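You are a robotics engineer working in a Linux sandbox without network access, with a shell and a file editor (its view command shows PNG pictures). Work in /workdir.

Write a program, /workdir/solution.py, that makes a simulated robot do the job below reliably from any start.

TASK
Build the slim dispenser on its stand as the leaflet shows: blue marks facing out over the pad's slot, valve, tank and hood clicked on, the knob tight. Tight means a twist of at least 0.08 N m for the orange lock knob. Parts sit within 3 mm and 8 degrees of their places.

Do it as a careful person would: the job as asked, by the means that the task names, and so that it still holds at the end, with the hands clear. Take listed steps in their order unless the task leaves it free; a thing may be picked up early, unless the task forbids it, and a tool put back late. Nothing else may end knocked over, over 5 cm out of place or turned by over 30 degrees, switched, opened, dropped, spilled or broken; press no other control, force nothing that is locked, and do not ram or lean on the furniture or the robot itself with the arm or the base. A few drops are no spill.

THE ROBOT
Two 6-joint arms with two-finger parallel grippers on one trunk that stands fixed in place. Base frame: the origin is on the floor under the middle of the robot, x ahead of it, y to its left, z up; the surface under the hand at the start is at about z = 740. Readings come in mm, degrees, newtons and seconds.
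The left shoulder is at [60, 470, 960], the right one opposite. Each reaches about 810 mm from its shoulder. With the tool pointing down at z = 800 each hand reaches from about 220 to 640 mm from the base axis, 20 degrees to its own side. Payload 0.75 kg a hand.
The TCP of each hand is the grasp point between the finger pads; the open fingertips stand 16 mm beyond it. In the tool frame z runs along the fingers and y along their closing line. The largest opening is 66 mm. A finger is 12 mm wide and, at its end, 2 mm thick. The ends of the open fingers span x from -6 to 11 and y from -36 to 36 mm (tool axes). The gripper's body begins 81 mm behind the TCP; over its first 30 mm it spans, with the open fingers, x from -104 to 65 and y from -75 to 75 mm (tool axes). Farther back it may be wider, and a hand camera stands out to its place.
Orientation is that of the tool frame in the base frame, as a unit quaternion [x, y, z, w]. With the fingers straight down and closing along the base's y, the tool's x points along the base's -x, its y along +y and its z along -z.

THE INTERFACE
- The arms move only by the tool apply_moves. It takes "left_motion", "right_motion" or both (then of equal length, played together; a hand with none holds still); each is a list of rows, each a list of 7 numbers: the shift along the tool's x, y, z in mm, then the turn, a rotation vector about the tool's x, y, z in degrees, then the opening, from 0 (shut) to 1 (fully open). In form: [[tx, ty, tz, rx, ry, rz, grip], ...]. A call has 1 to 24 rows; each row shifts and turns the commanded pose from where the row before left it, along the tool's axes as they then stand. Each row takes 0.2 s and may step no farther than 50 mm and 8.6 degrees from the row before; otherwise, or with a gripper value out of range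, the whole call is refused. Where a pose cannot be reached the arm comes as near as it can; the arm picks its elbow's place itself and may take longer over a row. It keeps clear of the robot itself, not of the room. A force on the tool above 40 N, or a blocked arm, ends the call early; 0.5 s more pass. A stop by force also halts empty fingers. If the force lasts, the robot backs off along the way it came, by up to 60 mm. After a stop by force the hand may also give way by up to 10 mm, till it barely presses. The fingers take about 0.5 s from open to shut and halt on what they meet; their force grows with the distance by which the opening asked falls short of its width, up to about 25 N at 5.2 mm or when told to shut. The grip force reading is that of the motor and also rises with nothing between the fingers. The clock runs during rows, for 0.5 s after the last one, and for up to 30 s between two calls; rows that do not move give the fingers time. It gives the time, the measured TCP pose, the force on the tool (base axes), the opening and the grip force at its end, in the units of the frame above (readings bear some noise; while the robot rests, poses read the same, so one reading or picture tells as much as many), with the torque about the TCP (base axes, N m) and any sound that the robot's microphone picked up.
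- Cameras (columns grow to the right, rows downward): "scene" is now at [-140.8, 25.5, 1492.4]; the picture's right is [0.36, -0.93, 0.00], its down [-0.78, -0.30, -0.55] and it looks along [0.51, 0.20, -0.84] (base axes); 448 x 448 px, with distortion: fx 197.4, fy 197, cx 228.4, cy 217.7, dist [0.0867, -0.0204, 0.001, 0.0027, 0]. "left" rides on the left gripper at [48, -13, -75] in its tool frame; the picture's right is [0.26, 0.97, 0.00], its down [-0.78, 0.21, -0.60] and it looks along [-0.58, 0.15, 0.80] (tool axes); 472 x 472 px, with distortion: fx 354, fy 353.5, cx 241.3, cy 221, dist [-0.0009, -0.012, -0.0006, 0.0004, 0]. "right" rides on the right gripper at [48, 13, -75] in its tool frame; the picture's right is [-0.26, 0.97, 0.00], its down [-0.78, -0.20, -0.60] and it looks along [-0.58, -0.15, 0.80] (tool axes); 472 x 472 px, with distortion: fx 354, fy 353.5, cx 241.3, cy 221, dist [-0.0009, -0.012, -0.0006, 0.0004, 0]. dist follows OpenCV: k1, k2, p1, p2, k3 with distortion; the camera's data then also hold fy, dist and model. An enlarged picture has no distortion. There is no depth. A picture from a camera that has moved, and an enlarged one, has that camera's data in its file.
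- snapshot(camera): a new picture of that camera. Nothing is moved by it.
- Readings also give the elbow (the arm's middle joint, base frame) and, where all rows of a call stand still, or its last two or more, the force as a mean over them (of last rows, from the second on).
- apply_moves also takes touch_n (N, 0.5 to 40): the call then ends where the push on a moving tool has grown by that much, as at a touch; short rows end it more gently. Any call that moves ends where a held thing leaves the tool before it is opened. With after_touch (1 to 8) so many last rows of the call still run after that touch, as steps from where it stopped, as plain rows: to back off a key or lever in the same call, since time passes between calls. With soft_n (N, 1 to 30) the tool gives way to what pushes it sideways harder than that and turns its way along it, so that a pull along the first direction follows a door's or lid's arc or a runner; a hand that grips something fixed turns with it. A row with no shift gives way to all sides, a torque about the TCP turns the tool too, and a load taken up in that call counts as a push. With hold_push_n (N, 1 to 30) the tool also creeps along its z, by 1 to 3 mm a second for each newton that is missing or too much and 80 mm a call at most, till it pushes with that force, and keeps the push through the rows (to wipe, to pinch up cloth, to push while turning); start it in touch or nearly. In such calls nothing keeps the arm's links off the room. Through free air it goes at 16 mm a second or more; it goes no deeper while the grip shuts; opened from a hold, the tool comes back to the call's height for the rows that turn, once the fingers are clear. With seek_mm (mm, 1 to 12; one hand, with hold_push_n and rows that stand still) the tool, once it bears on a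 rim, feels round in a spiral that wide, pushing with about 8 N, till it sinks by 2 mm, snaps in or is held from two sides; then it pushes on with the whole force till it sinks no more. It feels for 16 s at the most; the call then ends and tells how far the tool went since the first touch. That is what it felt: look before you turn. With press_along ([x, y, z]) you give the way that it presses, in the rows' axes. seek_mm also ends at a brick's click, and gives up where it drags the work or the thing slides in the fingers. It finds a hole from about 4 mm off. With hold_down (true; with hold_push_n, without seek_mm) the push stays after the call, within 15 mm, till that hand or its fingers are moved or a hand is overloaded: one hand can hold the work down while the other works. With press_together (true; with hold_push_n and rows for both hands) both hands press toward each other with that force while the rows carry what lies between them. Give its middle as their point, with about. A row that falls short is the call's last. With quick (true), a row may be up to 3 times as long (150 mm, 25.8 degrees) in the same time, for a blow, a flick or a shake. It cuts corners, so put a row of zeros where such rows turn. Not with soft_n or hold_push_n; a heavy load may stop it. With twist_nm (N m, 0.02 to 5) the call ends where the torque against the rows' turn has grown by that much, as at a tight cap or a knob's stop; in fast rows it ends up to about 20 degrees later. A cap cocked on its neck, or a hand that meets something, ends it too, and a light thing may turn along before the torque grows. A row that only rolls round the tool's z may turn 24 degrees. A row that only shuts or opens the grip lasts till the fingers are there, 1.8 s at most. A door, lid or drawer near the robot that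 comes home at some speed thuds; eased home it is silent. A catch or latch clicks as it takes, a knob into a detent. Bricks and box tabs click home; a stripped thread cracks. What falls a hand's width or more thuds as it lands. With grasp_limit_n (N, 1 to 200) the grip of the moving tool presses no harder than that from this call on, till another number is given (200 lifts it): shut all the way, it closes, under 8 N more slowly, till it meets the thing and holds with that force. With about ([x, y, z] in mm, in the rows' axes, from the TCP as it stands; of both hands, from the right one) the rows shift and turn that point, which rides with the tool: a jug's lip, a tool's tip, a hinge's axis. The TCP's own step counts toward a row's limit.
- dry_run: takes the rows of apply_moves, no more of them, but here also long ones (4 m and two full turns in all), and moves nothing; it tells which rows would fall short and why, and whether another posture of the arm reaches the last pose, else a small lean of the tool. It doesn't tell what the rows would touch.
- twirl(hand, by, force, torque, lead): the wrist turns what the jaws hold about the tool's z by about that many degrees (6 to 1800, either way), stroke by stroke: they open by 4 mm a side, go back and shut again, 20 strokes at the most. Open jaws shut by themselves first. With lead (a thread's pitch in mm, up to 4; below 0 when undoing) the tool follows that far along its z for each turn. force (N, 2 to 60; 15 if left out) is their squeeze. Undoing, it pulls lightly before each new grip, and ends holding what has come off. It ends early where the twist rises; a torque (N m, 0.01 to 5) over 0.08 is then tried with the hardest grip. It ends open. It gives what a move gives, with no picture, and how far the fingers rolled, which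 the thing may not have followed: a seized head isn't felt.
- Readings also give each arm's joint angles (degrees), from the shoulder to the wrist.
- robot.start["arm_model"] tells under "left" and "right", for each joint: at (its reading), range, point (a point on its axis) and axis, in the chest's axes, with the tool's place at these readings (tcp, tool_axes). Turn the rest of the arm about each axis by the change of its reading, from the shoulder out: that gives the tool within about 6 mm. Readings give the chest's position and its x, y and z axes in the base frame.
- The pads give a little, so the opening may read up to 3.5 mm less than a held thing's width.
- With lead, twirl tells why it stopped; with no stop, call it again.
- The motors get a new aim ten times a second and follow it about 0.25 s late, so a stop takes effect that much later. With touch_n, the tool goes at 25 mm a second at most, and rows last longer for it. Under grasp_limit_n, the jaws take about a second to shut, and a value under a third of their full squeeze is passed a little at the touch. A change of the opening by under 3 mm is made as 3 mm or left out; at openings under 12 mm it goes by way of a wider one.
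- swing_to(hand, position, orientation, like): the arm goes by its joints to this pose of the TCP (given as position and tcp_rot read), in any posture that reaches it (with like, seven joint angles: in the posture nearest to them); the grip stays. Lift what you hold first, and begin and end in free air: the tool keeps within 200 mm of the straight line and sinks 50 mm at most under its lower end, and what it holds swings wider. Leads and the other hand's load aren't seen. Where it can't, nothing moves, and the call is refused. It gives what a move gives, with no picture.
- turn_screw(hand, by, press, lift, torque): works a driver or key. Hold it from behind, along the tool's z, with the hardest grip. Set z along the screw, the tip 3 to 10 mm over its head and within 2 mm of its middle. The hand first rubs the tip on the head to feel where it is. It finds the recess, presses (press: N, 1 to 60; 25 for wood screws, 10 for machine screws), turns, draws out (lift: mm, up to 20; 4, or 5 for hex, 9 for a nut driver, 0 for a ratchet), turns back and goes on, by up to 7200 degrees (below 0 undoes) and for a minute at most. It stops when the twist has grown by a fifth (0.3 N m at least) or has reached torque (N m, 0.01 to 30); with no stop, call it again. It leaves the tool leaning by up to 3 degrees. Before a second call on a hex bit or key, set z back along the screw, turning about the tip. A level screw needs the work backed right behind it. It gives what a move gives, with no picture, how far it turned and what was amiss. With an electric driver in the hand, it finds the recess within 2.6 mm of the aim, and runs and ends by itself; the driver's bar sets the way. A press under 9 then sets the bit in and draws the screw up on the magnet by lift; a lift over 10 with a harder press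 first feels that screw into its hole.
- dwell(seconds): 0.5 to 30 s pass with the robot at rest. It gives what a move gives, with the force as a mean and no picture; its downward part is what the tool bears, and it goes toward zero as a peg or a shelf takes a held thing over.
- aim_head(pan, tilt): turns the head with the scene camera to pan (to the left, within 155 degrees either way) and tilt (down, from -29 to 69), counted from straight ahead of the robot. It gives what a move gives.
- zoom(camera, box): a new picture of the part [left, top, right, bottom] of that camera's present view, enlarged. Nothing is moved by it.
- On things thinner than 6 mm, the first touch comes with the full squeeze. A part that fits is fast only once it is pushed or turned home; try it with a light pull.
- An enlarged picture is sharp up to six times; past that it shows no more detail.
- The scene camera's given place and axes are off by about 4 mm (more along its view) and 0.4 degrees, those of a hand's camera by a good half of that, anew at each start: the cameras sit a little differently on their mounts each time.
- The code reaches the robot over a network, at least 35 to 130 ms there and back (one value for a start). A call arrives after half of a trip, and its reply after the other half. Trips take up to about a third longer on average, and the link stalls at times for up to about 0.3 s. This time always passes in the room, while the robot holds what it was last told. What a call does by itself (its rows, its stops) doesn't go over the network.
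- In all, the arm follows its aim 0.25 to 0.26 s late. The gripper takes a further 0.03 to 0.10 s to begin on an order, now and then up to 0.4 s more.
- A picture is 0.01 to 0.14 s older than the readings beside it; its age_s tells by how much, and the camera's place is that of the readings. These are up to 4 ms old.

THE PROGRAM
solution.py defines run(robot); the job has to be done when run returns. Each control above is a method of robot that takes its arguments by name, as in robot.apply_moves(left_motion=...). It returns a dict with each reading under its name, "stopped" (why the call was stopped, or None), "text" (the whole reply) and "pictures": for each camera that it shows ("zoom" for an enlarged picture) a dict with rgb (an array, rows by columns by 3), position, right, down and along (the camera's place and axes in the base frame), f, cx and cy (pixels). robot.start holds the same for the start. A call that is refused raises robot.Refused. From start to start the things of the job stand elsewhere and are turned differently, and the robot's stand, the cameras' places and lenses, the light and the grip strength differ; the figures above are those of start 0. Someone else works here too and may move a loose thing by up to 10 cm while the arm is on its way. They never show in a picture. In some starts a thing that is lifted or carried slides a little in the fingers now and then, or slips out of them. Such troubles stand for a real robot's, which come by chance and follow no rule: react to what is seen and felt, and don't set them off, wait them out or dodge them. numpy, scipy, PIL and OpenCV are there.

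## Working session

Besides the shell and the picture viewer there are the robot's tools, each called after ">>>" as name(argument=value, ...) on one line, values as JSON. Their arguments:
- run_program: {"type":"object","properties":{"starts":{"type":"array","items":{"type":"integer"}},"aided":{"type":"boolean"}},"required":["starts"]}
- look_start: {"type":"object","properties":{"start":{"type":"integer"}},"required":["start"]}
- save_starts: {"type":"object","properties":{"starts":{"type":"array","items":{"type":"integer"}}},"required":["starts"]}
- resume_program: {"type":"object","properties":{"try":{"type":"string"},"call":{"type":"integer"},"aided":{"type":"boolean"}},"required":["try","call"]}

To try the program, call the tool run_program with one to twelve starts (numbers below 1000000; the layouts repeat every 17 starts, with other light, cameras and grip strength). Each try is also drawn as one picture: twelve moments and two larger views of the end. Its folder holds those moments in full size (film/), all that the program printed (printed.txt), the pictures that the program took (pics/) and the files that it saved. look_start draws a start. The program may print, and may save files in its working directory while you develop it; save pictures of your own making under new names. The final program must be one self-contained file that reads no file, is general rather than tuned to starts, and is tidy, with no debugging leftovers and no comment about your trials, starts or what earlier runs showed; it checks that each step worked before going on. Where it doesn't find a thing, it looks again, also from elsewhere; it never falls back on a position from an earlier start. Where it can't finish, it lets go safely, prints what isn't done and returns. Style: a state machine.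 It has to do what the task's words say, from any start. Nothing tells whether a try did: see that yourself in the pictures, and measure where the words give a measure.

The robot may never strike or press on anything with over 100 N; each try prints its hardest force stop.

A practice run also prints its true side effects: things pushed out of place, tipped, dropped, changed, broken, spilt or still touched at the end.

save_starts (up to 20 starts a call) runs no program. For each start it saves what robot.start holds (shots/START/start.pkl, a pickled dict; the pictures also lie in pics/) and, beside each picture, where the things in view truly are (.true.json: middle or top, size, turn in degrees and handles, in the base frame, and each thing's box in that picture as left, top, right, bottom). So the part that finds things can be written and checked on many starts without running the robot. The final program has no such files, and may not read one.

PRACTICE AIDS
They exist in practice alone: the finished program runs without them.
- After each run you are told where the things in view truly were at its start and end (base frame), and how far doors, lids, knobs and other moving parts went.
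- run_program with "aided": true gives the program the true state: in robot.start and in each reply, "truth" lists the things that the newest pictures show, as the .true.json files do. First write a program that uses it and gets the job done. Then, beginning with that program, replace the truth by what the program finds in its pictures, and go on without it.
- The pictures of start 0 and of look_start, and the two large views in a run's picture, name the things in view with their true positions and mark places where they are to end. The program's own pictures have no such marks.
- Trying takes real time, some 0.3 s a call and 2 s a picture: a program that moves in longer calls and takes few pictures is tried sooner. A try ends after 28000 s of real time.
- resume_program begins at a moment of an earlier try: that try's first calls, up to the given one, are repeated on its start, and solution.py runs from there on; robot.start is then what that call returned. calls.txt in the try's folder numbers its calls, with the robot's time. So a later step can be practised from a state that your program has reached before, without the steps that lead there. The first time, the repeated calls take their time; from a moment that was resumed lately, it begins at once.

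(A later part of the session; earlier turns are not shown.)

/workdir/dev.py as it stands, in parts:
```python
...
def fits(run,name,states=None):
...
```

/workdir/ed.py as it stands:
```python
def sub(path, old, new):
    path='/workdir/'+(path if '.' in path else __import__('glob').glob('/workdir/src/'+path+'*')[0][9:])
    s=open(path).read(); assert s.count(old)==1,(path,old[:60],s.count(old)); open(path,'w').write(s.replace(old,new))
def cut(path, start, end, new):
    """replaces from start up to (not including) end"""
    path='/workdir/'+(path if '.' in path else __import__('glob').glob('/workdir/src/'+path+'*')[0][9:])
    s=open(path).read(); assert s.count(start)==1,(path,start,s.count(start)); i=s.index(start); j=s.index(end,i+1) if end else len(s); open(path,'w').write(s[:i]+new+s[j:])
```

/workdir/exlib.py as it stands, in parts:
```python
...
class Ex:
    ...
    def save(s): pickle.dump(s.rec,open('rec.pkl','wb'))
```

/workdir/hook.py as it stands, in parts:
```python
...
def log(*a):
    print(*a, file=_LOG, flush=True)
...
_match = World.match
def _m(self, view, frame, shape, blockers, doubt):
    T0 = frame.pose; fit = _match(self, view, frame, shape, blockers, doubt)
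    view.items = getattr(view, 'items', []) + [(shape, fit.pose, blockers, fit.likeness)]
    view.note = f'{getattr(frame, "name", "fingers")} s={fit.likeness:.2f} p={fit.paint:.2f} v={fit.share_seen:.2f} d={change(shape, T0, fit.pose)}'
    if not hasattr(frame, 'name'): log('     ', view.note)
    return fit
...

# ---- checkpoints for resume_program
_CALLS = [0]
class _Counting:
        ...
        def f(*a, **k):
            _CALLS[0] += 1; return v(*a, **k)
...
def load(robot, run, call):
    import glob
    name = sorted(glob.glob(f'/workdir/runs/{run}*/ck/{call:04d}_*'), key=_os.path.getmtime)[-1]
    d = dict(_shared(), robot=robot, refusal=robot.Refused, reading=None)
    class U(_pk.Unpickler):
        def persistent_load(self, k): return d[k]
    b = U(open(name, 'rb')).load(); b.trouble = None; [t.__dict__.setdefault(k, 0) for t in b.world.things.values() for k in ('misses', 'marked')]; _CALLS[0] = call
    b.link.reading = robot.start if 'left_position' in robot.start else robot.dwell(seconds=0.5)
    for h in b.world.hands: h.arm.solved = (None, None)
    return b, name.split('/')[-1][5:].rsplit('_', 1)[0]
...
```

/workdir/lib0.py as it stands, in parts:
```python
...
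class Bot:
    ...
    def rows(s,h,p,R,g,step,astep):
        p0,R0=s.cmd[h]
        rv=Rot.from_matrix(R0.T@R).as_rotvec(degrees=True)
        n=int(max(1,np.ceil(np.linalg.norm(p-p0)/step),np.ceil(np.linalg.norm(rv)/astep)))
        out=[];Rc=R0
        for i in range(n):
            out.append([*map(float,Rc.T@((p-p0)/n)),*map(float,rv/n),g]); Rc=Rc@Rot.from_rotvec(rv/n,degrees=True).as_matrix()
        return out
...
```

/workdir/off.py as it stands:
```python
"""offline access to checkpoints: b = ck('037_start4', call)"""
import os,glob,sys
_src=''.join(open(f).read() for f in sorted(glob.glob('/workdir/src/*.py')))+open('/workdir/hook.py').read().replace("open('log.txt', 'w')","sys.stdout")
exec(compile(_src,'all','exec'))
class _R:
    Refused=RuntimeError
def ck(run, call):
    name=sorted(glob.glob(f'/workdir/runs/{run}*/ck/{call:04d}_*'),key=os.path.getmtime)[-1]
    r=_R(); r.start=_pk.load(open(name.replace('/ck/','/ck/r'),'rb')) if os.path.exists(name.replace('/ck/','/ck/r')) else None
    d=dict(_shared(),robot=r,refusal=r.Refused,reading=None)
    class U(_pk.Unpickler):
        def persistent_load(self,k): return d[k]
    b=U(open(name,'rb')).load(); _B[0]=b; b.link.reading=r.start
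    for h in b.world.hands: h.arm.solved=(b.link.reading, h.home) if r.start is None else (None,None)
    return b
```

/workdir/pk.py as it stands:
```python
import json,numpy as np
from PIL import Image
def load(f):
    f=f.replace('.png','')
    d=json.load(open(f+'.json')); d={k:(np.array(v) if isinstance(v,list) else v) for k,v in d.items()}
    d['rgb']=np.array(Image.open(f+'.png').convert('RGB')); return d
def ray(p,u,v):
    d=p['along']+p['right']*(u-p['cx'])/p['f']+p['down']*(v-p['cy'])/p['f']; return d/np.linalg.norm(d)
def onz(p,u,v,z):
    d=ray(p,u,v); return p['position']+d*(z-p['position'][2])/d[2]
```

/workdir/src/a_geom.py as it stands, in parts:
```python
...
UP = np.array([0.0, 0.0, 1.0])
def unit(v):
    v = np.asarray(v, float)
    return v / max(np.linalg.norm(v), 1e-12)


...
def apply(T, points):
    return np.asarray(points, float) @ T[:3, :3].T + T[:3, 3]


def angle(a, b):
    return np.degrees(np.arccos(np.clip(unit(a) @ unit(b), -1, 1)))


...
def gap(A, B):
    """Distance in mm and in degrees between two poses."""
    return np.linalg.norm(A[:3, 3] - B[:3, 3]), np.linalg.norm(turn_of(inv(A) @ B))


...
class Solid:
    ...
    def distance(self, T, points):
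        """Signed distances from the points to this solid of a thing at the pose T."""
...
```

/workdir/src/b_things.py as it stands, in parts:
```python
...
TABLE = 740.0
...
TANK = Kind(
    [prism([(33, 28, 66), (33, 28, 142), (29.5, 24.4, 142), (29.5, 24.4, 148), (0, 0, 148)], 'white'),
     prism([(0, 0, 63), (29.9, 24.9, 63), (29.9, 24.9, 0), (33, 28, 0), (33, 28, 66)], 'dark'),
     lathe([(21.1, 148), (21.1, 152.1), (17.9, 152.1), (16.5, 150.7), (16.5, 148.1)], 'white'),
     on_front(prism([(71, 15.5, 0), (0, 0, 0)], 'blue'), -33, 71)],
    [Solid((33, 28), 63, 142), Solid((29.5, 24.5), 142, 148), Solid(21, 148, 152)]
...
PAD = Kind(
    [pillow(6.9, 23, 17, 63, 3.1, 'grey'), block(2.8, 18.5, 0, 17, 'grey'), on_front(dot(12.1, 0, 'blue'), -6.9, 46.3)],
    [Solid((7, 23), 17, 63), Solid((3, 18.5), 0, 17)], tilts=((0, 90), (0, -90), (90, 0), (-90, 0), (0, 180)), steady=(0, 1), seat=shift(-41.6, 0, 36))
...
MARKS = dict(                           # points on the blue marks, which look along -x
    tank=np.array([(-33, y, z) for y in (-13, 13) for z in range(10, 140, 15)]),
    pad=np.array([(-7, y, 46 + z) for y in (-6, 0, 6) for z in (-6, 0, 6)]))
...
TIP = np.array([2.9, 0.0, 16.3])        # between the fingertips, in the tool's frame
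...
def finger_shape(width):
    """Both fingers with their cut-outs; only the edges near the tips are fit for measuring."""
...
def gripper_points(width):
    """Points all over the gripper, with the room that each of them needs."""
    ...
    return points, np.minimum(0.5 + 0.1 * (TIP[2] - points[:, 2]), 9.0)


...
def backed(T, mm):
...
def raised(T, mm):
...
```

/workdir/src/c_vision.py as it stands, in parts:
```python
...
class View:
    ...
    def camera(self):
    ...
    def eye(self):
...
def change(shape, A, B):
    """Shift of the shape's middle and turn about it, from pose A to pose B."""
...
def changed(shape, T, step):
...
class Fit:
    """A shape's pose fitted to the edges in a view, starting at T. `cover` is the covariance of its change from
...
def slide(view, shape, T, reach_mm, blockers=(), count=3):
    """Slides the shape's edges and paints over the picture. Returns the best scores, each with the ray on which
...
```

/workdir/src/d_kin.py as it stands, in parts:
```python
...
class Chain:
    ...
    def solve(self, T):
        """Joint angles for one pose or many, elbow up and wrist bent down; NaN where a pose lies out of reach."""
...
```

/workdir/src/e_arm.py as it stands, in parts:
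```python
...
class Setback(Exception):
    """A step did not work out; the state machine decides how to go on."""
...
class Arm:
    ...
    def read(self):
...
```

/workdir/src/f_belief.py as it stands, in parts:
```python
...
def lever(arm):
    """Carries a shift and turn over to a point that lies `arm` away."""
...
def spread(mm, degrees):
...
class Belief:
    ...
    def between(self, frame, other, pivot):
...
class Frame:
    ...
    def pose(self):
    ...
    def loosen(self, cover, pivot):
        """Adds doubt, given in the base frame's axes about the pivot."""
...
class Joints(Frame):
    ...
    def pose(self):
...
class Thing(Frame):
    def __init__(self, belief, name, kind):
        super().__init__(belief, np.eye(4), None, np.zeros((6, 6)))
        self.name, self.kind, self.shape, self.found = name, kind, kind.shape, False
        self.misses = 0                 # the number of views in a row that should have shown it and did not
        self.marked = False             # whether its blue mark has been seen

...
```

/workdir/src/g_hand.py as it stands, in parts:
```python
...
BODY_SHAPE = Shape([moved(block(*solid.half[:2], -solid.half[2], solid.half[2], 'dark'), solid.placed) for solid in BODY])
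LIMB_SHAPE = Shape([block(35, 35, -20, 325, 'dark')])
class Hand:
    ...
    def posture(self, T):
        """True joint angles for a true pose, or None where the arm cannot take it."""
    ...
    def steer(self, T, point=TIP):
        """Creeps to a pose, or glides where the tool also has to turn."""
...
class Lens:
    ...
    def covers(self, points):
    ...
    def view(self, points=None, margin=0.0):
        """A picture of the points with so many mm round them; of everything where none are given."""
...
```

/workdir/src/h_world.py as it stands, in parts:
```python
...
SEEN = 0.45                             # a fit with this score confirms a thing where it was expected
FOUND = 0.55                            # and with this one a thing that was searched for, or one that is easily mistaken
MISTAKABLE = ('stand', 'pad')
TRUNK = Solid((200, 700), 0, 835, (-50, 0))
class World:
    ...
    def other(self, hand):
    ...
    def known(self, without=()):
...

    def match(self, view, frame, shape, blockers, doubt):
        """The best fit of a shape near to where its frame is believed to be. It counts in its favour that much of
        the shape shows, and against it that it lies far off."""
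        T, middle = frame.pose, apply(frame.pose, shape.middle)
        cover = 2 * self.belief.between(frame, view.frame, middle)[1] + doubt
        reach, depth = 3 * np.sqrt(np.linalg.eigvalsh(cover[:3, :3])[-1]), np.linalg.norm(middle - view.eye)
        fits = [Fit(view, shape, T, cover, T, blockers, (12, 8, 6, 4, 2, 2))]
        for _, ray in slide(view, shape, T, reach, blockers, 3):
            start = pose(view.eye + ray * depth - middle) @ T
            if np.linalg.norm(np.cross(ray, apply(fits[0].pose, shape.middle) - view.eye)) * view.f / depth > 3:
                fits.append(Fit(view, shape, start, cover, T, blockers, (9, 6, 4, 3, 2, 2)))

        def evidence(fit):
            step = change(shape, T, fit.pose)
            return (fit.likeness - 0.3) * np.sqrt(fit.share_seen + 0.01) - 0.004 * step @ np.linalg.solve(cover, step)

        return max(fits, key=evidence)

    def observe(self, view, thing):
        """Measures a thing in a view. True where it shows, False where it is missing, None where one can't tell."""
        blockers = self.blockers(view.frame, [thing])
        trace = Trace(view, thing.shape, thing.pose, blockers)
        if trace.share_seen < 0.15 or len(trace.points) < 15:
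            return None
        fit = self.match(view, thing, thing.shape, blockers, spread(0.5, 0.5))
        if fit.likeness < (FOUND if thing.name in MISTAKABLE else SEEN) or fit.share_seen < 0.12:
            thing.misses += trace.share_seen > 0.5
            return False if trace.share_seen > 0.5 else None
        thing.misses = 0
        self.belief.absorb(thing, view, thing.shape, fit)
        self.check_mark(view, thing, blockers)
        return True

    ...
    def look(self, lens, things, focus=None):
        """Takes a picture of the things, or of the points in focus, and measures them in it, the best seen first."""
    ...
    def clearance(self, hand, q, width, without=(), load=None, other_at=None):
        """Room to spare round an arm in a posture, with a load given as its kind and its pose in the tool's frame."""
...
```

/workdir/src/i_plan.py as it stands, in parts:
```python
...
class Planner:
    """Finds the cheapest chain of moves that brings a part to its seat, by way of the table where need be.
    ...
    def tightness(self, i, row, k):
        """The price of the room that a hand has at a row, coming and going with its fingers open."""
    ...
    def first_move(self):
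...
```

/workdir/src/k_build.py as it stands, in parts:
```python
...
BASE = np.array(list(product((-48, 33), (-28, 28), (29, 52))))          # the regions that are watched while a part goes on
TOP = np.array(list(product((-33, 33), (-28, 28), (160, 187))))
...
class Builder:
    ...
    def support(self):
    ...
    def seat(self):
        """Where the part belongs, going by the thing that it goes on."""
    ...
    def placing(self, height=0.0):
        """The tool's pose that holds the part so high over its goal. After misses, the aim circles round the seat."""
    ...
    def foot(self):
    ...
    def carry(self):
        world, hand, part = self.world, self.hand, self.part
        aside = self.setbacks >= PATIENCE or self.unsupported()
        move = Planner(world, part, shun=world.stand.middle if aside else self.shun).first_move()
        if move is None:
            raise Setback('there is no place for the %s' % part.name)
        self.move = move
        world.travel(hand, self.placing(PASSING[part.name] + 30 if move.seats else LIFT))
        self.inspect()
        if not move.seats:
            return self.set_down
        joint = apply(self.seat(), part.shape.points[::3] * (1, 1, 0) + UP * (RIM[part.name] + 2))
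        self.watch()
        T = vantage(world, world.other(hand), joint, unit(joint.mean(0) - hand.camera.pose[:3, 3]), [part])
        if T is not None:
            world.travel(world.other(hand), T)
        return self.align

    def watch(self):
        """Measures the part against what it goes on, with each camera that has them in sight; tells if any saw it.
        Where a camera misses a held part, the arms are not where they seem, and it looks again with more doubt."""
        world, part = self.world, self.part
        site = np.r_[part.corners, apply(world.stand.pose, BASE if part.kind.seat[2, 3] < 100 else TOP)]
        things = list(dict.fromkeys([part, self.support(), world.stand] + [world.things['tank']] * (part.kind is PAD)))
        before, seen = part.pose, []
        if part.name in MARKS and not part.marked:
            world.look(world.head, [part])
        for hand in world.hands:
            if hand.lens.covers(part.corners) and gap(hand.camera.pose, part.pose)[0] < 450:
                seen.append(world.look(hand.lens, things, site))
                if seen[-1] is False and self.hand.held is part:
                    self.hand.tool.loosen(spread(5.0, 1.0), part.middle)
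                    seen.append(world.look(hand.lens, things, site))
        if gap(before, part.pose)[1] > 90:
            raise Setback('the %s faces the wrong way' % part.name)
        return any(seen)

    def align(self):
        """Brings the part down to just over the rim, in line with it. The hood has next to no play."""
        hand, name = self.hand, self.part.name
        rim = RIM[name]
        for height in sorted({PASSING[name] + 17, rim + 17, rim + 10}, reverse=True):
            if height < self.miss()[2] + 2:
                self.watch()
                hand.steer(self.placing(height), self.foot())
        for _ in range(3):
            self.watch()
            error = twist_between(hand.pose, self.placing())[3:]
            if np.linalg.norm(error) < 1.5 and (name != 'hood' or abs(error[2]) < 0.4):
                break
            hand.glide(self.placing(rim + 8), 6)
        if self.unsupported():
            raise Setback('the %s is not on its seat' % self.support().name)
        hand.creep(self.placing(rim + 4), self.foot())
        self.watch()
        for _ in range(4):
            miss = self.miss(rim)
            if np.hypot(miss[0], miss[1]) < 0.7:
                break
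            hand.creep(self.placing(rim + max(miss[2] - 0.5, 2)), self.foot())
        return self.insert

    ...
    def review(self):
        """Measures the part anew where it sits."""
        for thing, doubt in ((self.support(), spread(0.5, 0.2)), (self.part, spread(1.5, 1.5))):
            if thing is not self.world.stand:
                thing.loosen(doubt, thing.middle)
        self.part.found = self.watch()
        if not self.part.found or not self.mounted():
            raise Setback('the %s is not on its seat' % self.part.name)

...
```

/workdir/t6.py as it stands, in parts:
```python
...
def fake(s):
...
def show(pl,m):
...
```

View /tmp/a.png

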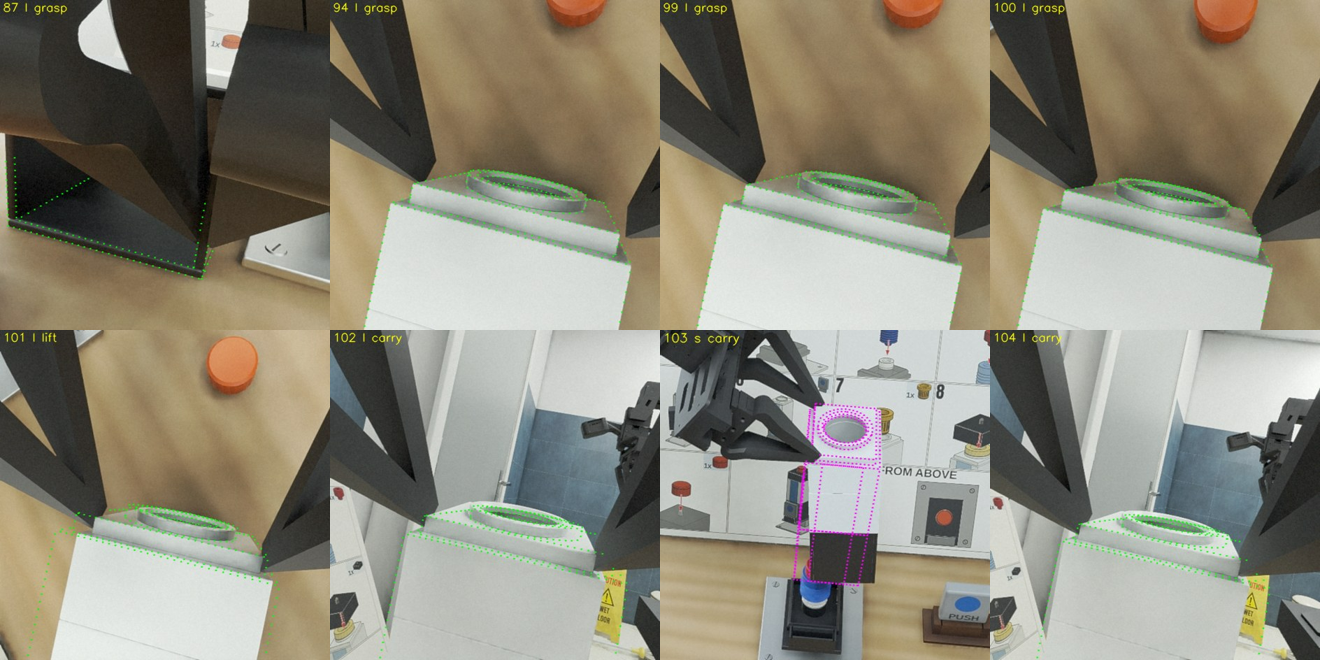

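```bash
cd /workdir && grep -n "def fits" -A22 dev.py; sed -n 1,8p dev.py; grep -n "^def \|^class " src/a_geom.py | cut -c1-110
```

```text
51:def fits(run,name,states=None):
52-    run=sorted(glob.glob('/workdir/runs/'+run+'*'))[-1]; fs=sorted(glob.glob(run+'/pics/*zoom*.png'),key=lambda f:int(os.path.basename(f).split('_')[0])); out=[]
53-    K={**PARTS,**FIXTURES,'neighbour':NEIGHBOUR}
54-    for r in pickle.load(open(run+'/fits.pkl','rb')):
55-        if r['name']==name and (states is None or r['state'] in states):
56-            v=View(picview(fs[r['z']]),Fixed(r['camera'])); v.n=r['n']; v.like=r['like']
57-            v.blockers=[(BODY_SHAPE if n=='BODY' else LIMB_SHAPE if n=='LIMB' else K[n].shape if isinstance(n,str) else finger_shape(n),T) for n,T in r['blockers']]
58-            out.append([v,r['T']])
59-    return out
"""development helpers: loads all src files into one namespace"""
import glob,json,pickle,sys,os
import numpy as np
from PIL import Image
for _f in sorted(glob.glob('/workdir/src/*.py')): exec(compile(open(_f).read(),_f,'exec'))
from pk import load
def draw(view,items,scale=1.5,rot=True,gain=1.0,crop=None):
    im=np.clip(255*(view.rgb/255.)**(1/gain),0,255).astype(np.uint8)
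13:def unit(v):
18:def turn(vector):
23:def turns_about(axis, degrees):
29:def turn_of(matrix):
34:def pose(position=(0, 0, 0), rotation=None):
42:def spin(x=0.0, y=0.0, z=0.0):
46:def shift(x=0.0, y=0.0, z=0.0):
50:def inv(T):
54:def apply(T, points):
58:def angle(a, b):
62:def align(a, b):
70:def turned_about(T, point, rotation):
74:def heading(v):
78:def wrap(degrees, period=360.0):
82:def blend(A, B, share):
86:def gap(A, B):
93:def lathe(profile, paint, at=(0, 0), sides=32):
101:def prism(profile, paint, at=(0, 0)):
108:def block(hx, hy, z0, z1, paint, at=(0, 0)):
112:def pillow(hx, hy, z0, z1, r, paint):
122:def moved(skin, T):
126:class Shape:
205:class Solid:
```

```bash
cd /workdir && cat > t20.py <<'EOF'
from dev import *
import time
np.set_printoptions(suppress=True, precision=1, linewidth=200)
F={v.n:(v,T) for v,T in fits('042_start10','tank')}
SL=np.diag([4,.7,4,1.5,8,1.5])**2
for n in (100,101,102,103,104,105,107):
    v,T=F[n]; sh=TANK.shape
    tools=[B for s,B in v.blockers if s is not BODY_SHAPE and s is not LIMB_SHAPE and len(s.quads)==len(finger_shape(58.1).quads)]
    tool=min(tools,key=lambda B:gap(B,T)[0])
    M=lever(apply(T,sh.middle)-apply(tool,TIP))@np.kron(np.eye(2),tool[:3,:3]); C=M@SL@M.T+spread(1,0.5)
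    rng=np.random.default_rng(0); t=time.time()
    fs=[Fit(v,sh,changed(sh,T,s),C,T,v.blockers,(12,8,6,4,2,2)) for s in rng.multivariate_normal(np.zeros(6),C,16)]
    fs.sort(key=lambda f:-f.likeness)
    print(n,round(v.like,2),np.round([f.likeness for f in fs[:8]],2).tolist(), np.linalg.solve(M,change(sh,T,fs[0].pose)), round(time.time()-t,1))
EOF
python t20.py
```

```text
100 0.77 [0.79, 0.77, 0.77, 0.77, 0.67, 0.55, 0.52, 0.49] [-0.  0.  0. -0. -0. -0.] 0.6
101 0.53 [0.82, 0.66, 0.57, 0.56, 0.52, 0.5, 0.44, 0.44] [-5.6 -0.6 11.  -1.3 -1.4 -0.6] 0.7
102 0.49 [0.49, 0.48, 0.47, 0.47, 0.45, 0.45, 0.45, 0.42] [-1.1 -0.2  2.  -0.1 -0.4 -0.6] 0.5Traceback (most recent call last):
  File "/workdir/t20.py", line 7, in <module>
    v,T=F[n]; sh=TANK.shape
        ~^^^
KeyError: 103
```

```bash
cd /workdir && cat > e1.py <<'EOF'
from ed import *
cut('h', "    def match(self", "        def evidence(fit):", '''    def match(self, view, frame, shape, blockers, doubt, guesses=()):
        """The best fit of a shape near to where its frame is believed to be, or to other guesses. It counts in its
        favour that much of the shape shows, and against it that it lies far off."""
        T, middle = frame.pose, apply(frame.pose, shape.middle)
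        cover = 2 * self.belief.between(frame, view.frame, middle)[1] + doubt
        reach = 3 * np.sqrt(np.linalg.eigvalsh(cover[:3, :3])[-1])
        fits = [Fit(view, shape, T, cover, T, blockers, (12, 8, 6, 4, 2, 2))]
        for guess in [T, *guesses]:
            sight = apply(guess, shape.middle) - view.eye
            for _, ray in slide(view, shape, guess, reach, blockers, 3 if guess is T else 1):
                aside = np.linalg.norm(np.cross(ray, unit(apply(fits[0].pose, shape.middle) - view.eye))) * view.f
                if aside > 3 or guess is not T:
                    start = pose(ray * np.linalg.norm(sight) - sight) @ guess
                    fits.append(Fit(view, shape, start, cover, T, blockers, (9, 6, 4, 3, 2, 2)))

''')
sub('h', "    def observe(self, view, thing):", '''    def rematch(self, view, part, blockers, fit):
        """A better fit of a held part, if there is one that has it slid or tipped between the pads."""
        tool, ray = part.parent.pose, unit(part.middle - view.eye)
        ways = lever(part.middle - apply(tool, TIP)) @ np.kron(np.eye(2), tool[:3, :3])
        guesses = [changed(part.shape, part.pose, np.r_[ray * mm, 0, 0, 0] + ways[:, 4] * degrees)
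                   for mm in (-6, 0, 6, 12, 18) for degrees in (-8, 0, 8)]
        slid = self.match(view, part, part.shape, blockers, ways @ SLIDING @ ways.T, guesses)
        if slid.likeness < max(fit.likeness + 0.08, FOUND) or slid.share_seen < 0.6 * fit.share_seen:
            return fit
        part.loosen(ways @ SLIDING @ ways.T, part.middle)
        return slid

    def observe(self, view, thing):''')
sub('h', """        if fit.likeness < (FOUND if thing.name in MISTAKABLE else SEEN) or""", """        if any(hand.held is thing for hand in self.hands) and fit.likeness < max(FOUND, thing.scores.get(view.frame, 0) - 0.1):
            fit = self.rematch(view, thing, blockers, fit)
        if fit.likeness < (FOUND if thing.name in MISTAKABLE else SEEN) or""")
sub('h', "        thing.misses = 0\n", "        thing.misses, thing.scores[view.frame] = 0, fit.likeness\n")
sub('h', "TRUNK = ", "SLIDING = np.diag([7, 1, 7, 2, 8, 2]) ** 2              # how a part may shift between the pads, in the tool's axes\nTRUNK = ")
sub('f', "        self.marked = False  ", "        self.scores = {}                # how well it last fitted in each camera\n        self.marked = False  ")
cut('k', "    def watch(self):", "    def align(self):", '''    def watch(self):
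        """Measures the part against what it goes on, with each camera that has them in sight, and gives what each one
        tells. Where a camera misses it, the part or the arm is not where it seems, and it looks again with more doubt."""
        world, part = self.world, self.part
        site = np.r_[part.corners, apply(world.stand.pose, BASE if part.kind.seat[2, 3] < 100 else TOP)]
        things = list(dict.fromkeys([part, self.support(), world.stand] + [world.things['tank']] * (part.kind is PAD)))
        before, seen = part.pose, []
        if part.name in MARKS and not part.marked:
            world.look(world.head, [part])
        for hand in world.hands:
            if hand.lens.covers(part.corners) and gap(hand.camera.pose, part.pose)[0] < 450:
                seen.append(world.look(hand.lens, things, site))
                if seen[-1] is False:
                    frame, doubt = (self.hand.tool, spread(5.0, 1.0)) if self.hand.held else (part, spread(3.0, 4.0))
                    frame.loosen(doubt, part.middle)
                    seen[-1] = world.look(hand.lens, things, site)
        if gap(before, part.pose)[1] > 90:
            raise Setback('the %s faces the wrong way' % part.name)
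        return seen

''')
sub('k', "        self.part.found = self.watch()\n", "        self.part.found = any(self.watch())\n")
sub('k', """                self.watch()
                hand.steer(self.placing(height), self.foot())
""", """                if False in self.watch() and not self.pecks and self.setbacks < 3:
                    raise Setback('the cameras disagree about the %s' % name)
                hand.steer(self.placing(height), self.foot())
""")
import re
s=open('hook.py').read()
s=s.replace("def _m(self, view, frame, shape, blockers, doubt):","def _m(self, view, frame, shape, blockers, *doubt):").replace("_match(self, view, frame, shape, blockers, doubt)","_match(self, view, frame, shape, blockers, *doubt)")
for a,b in (('_m3','_m2'),('_m5','_m4')):
    s=s.replace(f"def {a}(self, view, frame, shape, blockers, doubt):",f"def {a}(self, view, frame, shape, blockers, *doubt):").replace(f"{b}(self, view, frame, shape, blockers, doubt)",f"{b}(self, view, frame, shape, blockers, *doubt)")
s=s.replace("for k in ('misses', 'marked')]","for k in ('misses', 'marked')]; [t.__dict__.setdefault('scores', {}) for t in b.world.things.values()]")
s=s.replace("# ---- checkpoints","""_rm = World.rematch
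def _rm2(self, view, th, bl, fit):
    note, dots = view.note, list(view.dots); r = _rm(self, view, th, bl, fit)
    if r is fit: view.note, view.dots = note + ' (rematched)', dots
    else: log('      SLID', th.name, round(fit.likeness, 2), round(r.likeness, 2), change(th.shape, fit.pose, r.pose)); _SB.append(f'slid {th.name} {fit.likeness:.2f}>{r.likeness:.2f} {np.linalg.norm(change(th.shape, fit.pose, r.pose)[:3]):.0f}mm')
    return r
World.rematch = _rm2

# ---- checkpoints""")
open('hook.py','w').write(s)
EOF
python e1.py; ls runs/042_start8/ck | grep -v ^r | tail -22 | head -4; ls runs/042_start10/ck | grep -v ^r | grep tank | head -14 | tr '\n' ' '; cat > t21.py <<'EOF'
from off import *
import time
b=ck('042_start8',int(sys.argv[1])); w=b.world; p=w.things['tank']
print(p.middle, p.pose[:3,2], p.pose[:3,0], [(t.name,t.middle) for t in w.known()])
P=Planner(w,p)
for i in (0,1):
    for k,g in enumerate(P.grips):
        if np.isfinite(P.prices[i,0,k]): print(i,g.width,round(angle((p.pose@g.pose)[:3,2],-UP)),(p.pose@g.pose)[2,0].round(1),round(P.prices[i,0,k],1),P.tightness(i,0,k))
EOF
```

```text
0199_survey_tank.pkl
0205_plan_tank.pkl
0205_recover_tank.pkl
0205_survey_tank.pkl
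0222_survey_tank.pkl 0230_approach_tank.pkl 0230_plan_tank.pkl 0244_carry_tank.pkl 0247_set_down_tank.pkl 0256_survey_tank.pkl 0263_approach_tank.pkl 0263_plan_tank.pkl 0274_recover_tank.pkl 0276_survey_tank.pkl 0283_approach_tank.pkl 0283_plan_tank.pkl 0297_carry_tank.pkl 0304_align_tank.pkl 
```

```bash
cd /workdir && python t21.py 205 2>&1 | cut -c1-700 | head -40; ls t*.py | tr '\n' ' '
```

```text
[291.9  76.  768.2] [ 1.  -0.3  0. ] [-0.3 -1.  -0. ] [('stand', array([424.9,  89.6, 765.6])), ('rack', array([ 323.3, -100.6,  757. ])), ('holder', array([433.6, -56. , 750.3])), ('leaflet', array([607.8,  99.8, 874.3])), ('nozzle', array([419.5,  90.3, 781.4])), ('pump', array([420.4,  90. , 811.5])), ('valve', array([419.9,  89.4, 831.4])), ('tank', array([291.9,  76. , 768.2])), ('pad', array([433.8, -56. , 775.6])), ('strainer', array([302.6, 195.3, 758.5])), ('hood', array([461.9, 191.8, 757. ])), ('knob', array([400.4, 227.2, 747. ])), ('neighbour', array([529.9, 738.6, 874. ]))]
0 59 20 0.3 5.8 inf
0 3 35 -0.6 1.3 inf
0 3 35 -0.6 1.1 inf
0 3 45 -0.7 1.3 inf
0 3 45 -0.7 1.3 inf
0 3 55 -0.8 2.4 inf
0 3 55 -0.8 1.6 inf
0 59 20 -0.3 4.4 inf
0 3 35 0.6 1.6 inf
0 3 35 0.6 1.8 inf
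0 3 45 0.7 2.0 inf
0 3 45 0.7 2.0 inf
1 3 35 -0.6 3.2 inf
1 3 35 0.6 4.3 inf
t.py t2.py t20.py t21.py t3.py t4.py t5.py t6.py t7.py t8.py t9.py 
```

```bash
cd /workdir && cat >> t21.py <<'EOF'
print()
for k,g in enumerate(P.grips):
  for i in (0,):
    if np.isfinite(P.prices[i,0,k]) and P.prices[i,0,k]<6:
        h=w.hands[i]; T=P.rows[0]@g.pose; out=[]
        for Q in [backed(T,x) for x in (0,10,30,55,80)]+[raised(T,35)]:
            q=h.posture(Q)
            if q is None: out.append('-'); continue
            pts,needs=gripper_points(g.opening); pts=apply(Q,pts)
            d={t.name:min((s.distance(t.pose,pts)-needs).min() for s in t.kind.solids) for t in w.known([p])}
            d['trunk']=(TRUNK.distance(np.eye(4),pts)-needs).min(); d['table']=(pts[:,2]-needs).min()-TABLE
            n=min(d,key=d.get); out.append(f'{n}{d[n]:.0f}/{w.clearance(h,q,g.opening,[p],None,w.other(h).home):.0f}')
        print(g.width,round(angle(T[:3,2],-UP)),T[2,0].round(1),*out)
EOF
python t21.py 205 2>&1 | sed -n '/^$/,$p' | cut -c1-200; cat t6.py | head -40
```

```text
59 20 0.3 pump-13/-13 valve-12/-12 valve-7/-7 valve0/0 valve12/12 valve1/1
3 35 -0.6 trunk-39/-39 trunk-37/-37 trunk-30/-30 trunk-10/-10 trunk4/4 trunk-20/-20
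3 35 -0.6 trunk-47/-47 trunk-47/-47 trunk-31/-31 trunk-11/-11 trunk-5/-5 trunk-20/-20
3 45 -0.7 trunk-52/-52 trunk-49/-49 trunk-50/-50 trunk-33/-33 trunk-15/-15 trunk-33/-33
3 45 -0.7 trunk-59/-59 trunk-56/-56 trunk-50/-50 trunk-33/-33 trunk-16/-16 trunk-36/-36
3 55 -0.8 trunk-64/-64 trunk-62/-62 trunk-63/-63 trunk-56/-56 trunk-42/-42 trunk-43/-43
3 55 -0.8 trunk-70/-70 trunk-67/-67 trunk-71/-71 trunk-56/-56 trunk-42/-42 trunk-48/-48
59 20 -0.3 valve-11/-11 valve-11/-11 valve-3/-3 valve2/3 valve12/12 valve7/7
3 35 0.6 trunk-71/-71 trunk-63/-63 trunk-47/-47 trunk-26/-26 trunk-7/-7 trunk-36/-36
3 35 0.6 trunk-71/-71 trunk-63/-63 trunk-47/-47 trunk-26/-26 trunk-6/-6 trunk-36/-36
3 45 0.7 trunk-86/-86 trunk-88/-88 trunk-74/-74 trunk-56/-56 trunk-38/-38 trunk-60/-60
3 45 0.7 trunk-81/-81 trunk-77/-77 trunk-73/-73 trunk-56/-56 trunk-38/-38 trunk-60/-60
exec(open('t4.py').read().split('for s in map')[0])
def fake(s):
    w=World(FR(R[17+s%17])); tr=truth(s)
    for h in w.hands: h.arm.solved=(w.link.reading,h.home)
    for k,T in tr.items(): w.things[k].put(T,spread(1,1))
    w.things['neighbour'].put(w.stand.pose,spread(0,0),w.stand)
    x,y=w.stand.pose[:2,3]; w.outline=np.float32([(x-230,y-345),(x+330,y-345),(x+330,y+800),(x-230,y+800)])
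    return w
def wl(T): return round(angle(T[:3,2],-UP)*(1 if T[2,0]<.01 else -1))
def show(pl,m):
    if m is None: return 'NONE'
    c,st=pl.solved()
    return f'{c:.1f} '+'+'.join(f"{'lr'[a[0]]}{pl.grips[a[2]].width:.0f}({wl(pl.rows[a[1]]@pl.grips[a[2]].pose)},{wl(pl.rows[b[1]]@pl.grips[a[2]].pose)})" for a,b in zip(st[::2],st[1::2]))
if __name__=='__main__':
  print({k:len(grips(k)) for k in PARTS})
  for s in map(int,sys.argv[1:]) if sys.argv[1:] else range(17):
    w=fake(s); t=time.time(); out=[]
    for k in PARTS:
        p=w.things[k]; pl=Planner(w,p); m=pl.first_move()
        if m is None or m.cost>3 or k=='tank': out.append(k[:4]+' '+show(pl,m))
        p.put(w.stand.pose@p.kind.seat,spread(1,1))
    print(s,f'{time.time()-t:.0f}s',*out,sep=' | ',flush=True)
```

```bash
cd /workdir; ls runs/042_start8/film | head -20; python - <<'EOF'
from PIL import Image
a=Image.open('runs/042_start8/v036.jpg') if 0 else None
import glob
fs=[f for f in sorted(glob.glob('runs/042_start8/v*.jpg')) if Image.open(f).size[0]>600]
im=Image.open(fs[-1]); print(im.size); b=Image.open('shots/8/pics/000_scene.png') if glob.glob('shots/8/pics/000_scene.png') else None
W=Image.new('RGB',(1300,620)); im.thumbnail((850,620)); W.paste(im,(0,0))
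if b: W.paste(b.convert('RGB'),(850,0))
W.save('/tmp/a.png')
EOF
```

```text
00_0s.png
01_28s.png
02_48s.png
03_65s.png
04_81s.png
05_103s.png
06_122s.png
07_149s.png
08_180s.png
09_217s.png
10_263s.png
11_296s.png
(927, 630)
```

View /tmp/a.png

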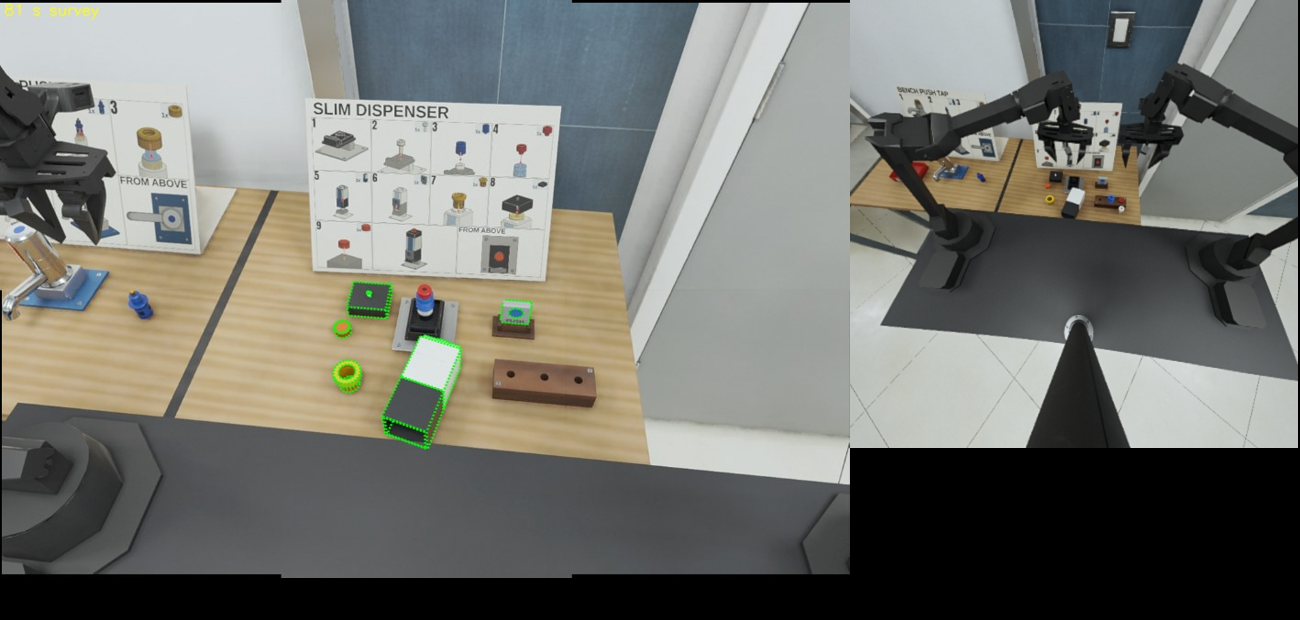

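```bash
cd /workdir && (python t6.py 0 1 2 3 4 5 6 7 8 > /tmp/o1 2>&1 & python t6.py 9 10 11 12 13 14 15 16 > /tmp/o2 2>&1; wait); cat /tmp/o1 /tmp/o2 | grep -v "^{" | cut -c1-260; cat > t22.py <<'EOF'
from t6 import *
for s in map(int,sys.argv[1:]):
    w=fake(s); p=w.things['tank']; pl=Planner(w,p,shun=w.stand.middle); m=pl.first_move(); print(s,show(pl,m), m and apply(m.goal,p.shape.middle))
EOF
python t22.py 8 10 12 13
```

```text
0 | 3s | tank 7.7 l59(35,-55)+l56(25,25) | pad 3.3 l46(55,55)
1 | 3s | tank 9.5 l59(-35,55)+l56(55,55) | hood 6.6 l56(15,15)+r56(45,45)
2 | 3s | tank 7.5 l59(-35,55)+l56(35,35)
3 | 4s | tank 10.0 l59(-20,70)+l56(55,55) | hood 6.2 l56(25,25)+r56(45,45)
4 | 3s | tank 7.1 l59(-35,55)+l56(25,25) | pad 3.3 l46(55,55) | hood 4.7 l56(-15,-15)
5 | 2s | tank 4.1 r59(35,-55) | hood 6.7 l56(-35,55)+r56(-35,55)
6 | 4s | tank 7.7 l59(-20,70)+l56(25,25) | pad 3.3 l46(55,55)
7 | 2s | tank 6.3 r59(-20,70)
8 | 3s | tank NONE | pad 3.3 l46(55,55)
9 | 1s | tank 3.3 r59(-35,55)
10 | 5s | nozz NONE | tank 11.1 l3(35,35)+r59(-20,70)
11 | 2s | tank 3.1 r59(-35,55) | hood 4.3 l56(15,15)+r56(35,35)
12 | 5s | tank 13.3 l3(35,35)+l59(-35,55)+l56(25,25) | pad 10.3 r46(55,-35)+l46(-35,55)
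13 | 4s | tank 12.7 l3(45,45)+r59(35,-55) | hood 4.1 l56(25,25)+r56(35,35)
14 | 3s | tank 8.8 l59(-20,70)+l56(35,35)
15 | 3s | tank 7.4 l59(-35,55)+l56(35,35)
16 | 1s | tank 3.3 r59(-35,55)
8 NONE None
10 10.7 l3(35,35)+r59(-35,55) [-20. 155.  28.]
12 13.3 l3(35,35)+l59(-35,55)+l56(25,25) [-50. 295.  28.]
13 13.1 l3(45,45)+r59(-35,55) [-50. 190.  28.]
```

```bash
cd /workdir && wc -l src/*.py && cat mk.sh && ls
```

```text
   229 src/a_geom.py
   162 src/b_things.py
   313 src/c_vision.py
    71 src/d_kin.py
   166 src/e_arm.py
   139 src/f_belief.py
   179 src/g_hand.py
   272 src/h_world.py
   225 src/i_plan.py
   465 src/k_build.py
  2221 total
#!/bin/bash
# mk.sh [extra files]: builds solution.py with the development hook
cat src/*.py hook.py "$@" > solution.py && python -m py_compile solution.py
__pycache__
dev.py
e1.py
ed.py
ex1.py
ex2.py
ex3.py
ex4.py
ex5.py
ex6.py
exlib.py
hook.py
hs.py
kn.sh
lg.sh
lib0.py
m_finger.py
m_finger2.py
m_pad.py
m_parts.py
m_stand.py
mk.sh
mont.py
off.py
pics
pk.py
plot.py
pz.py
runs
shots
sm.sh
solution.py
src
st.sh
start0
surv.py
t.py
t2.py
t20.py
t21.py
t22.py
t3.py
t4.py
t5.py
t6.py
t7.py
t8.py
t9.py
vs.py
x1.py
x2.py
x3.py
x4.py
x5.py
x6.py
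x7.py
```

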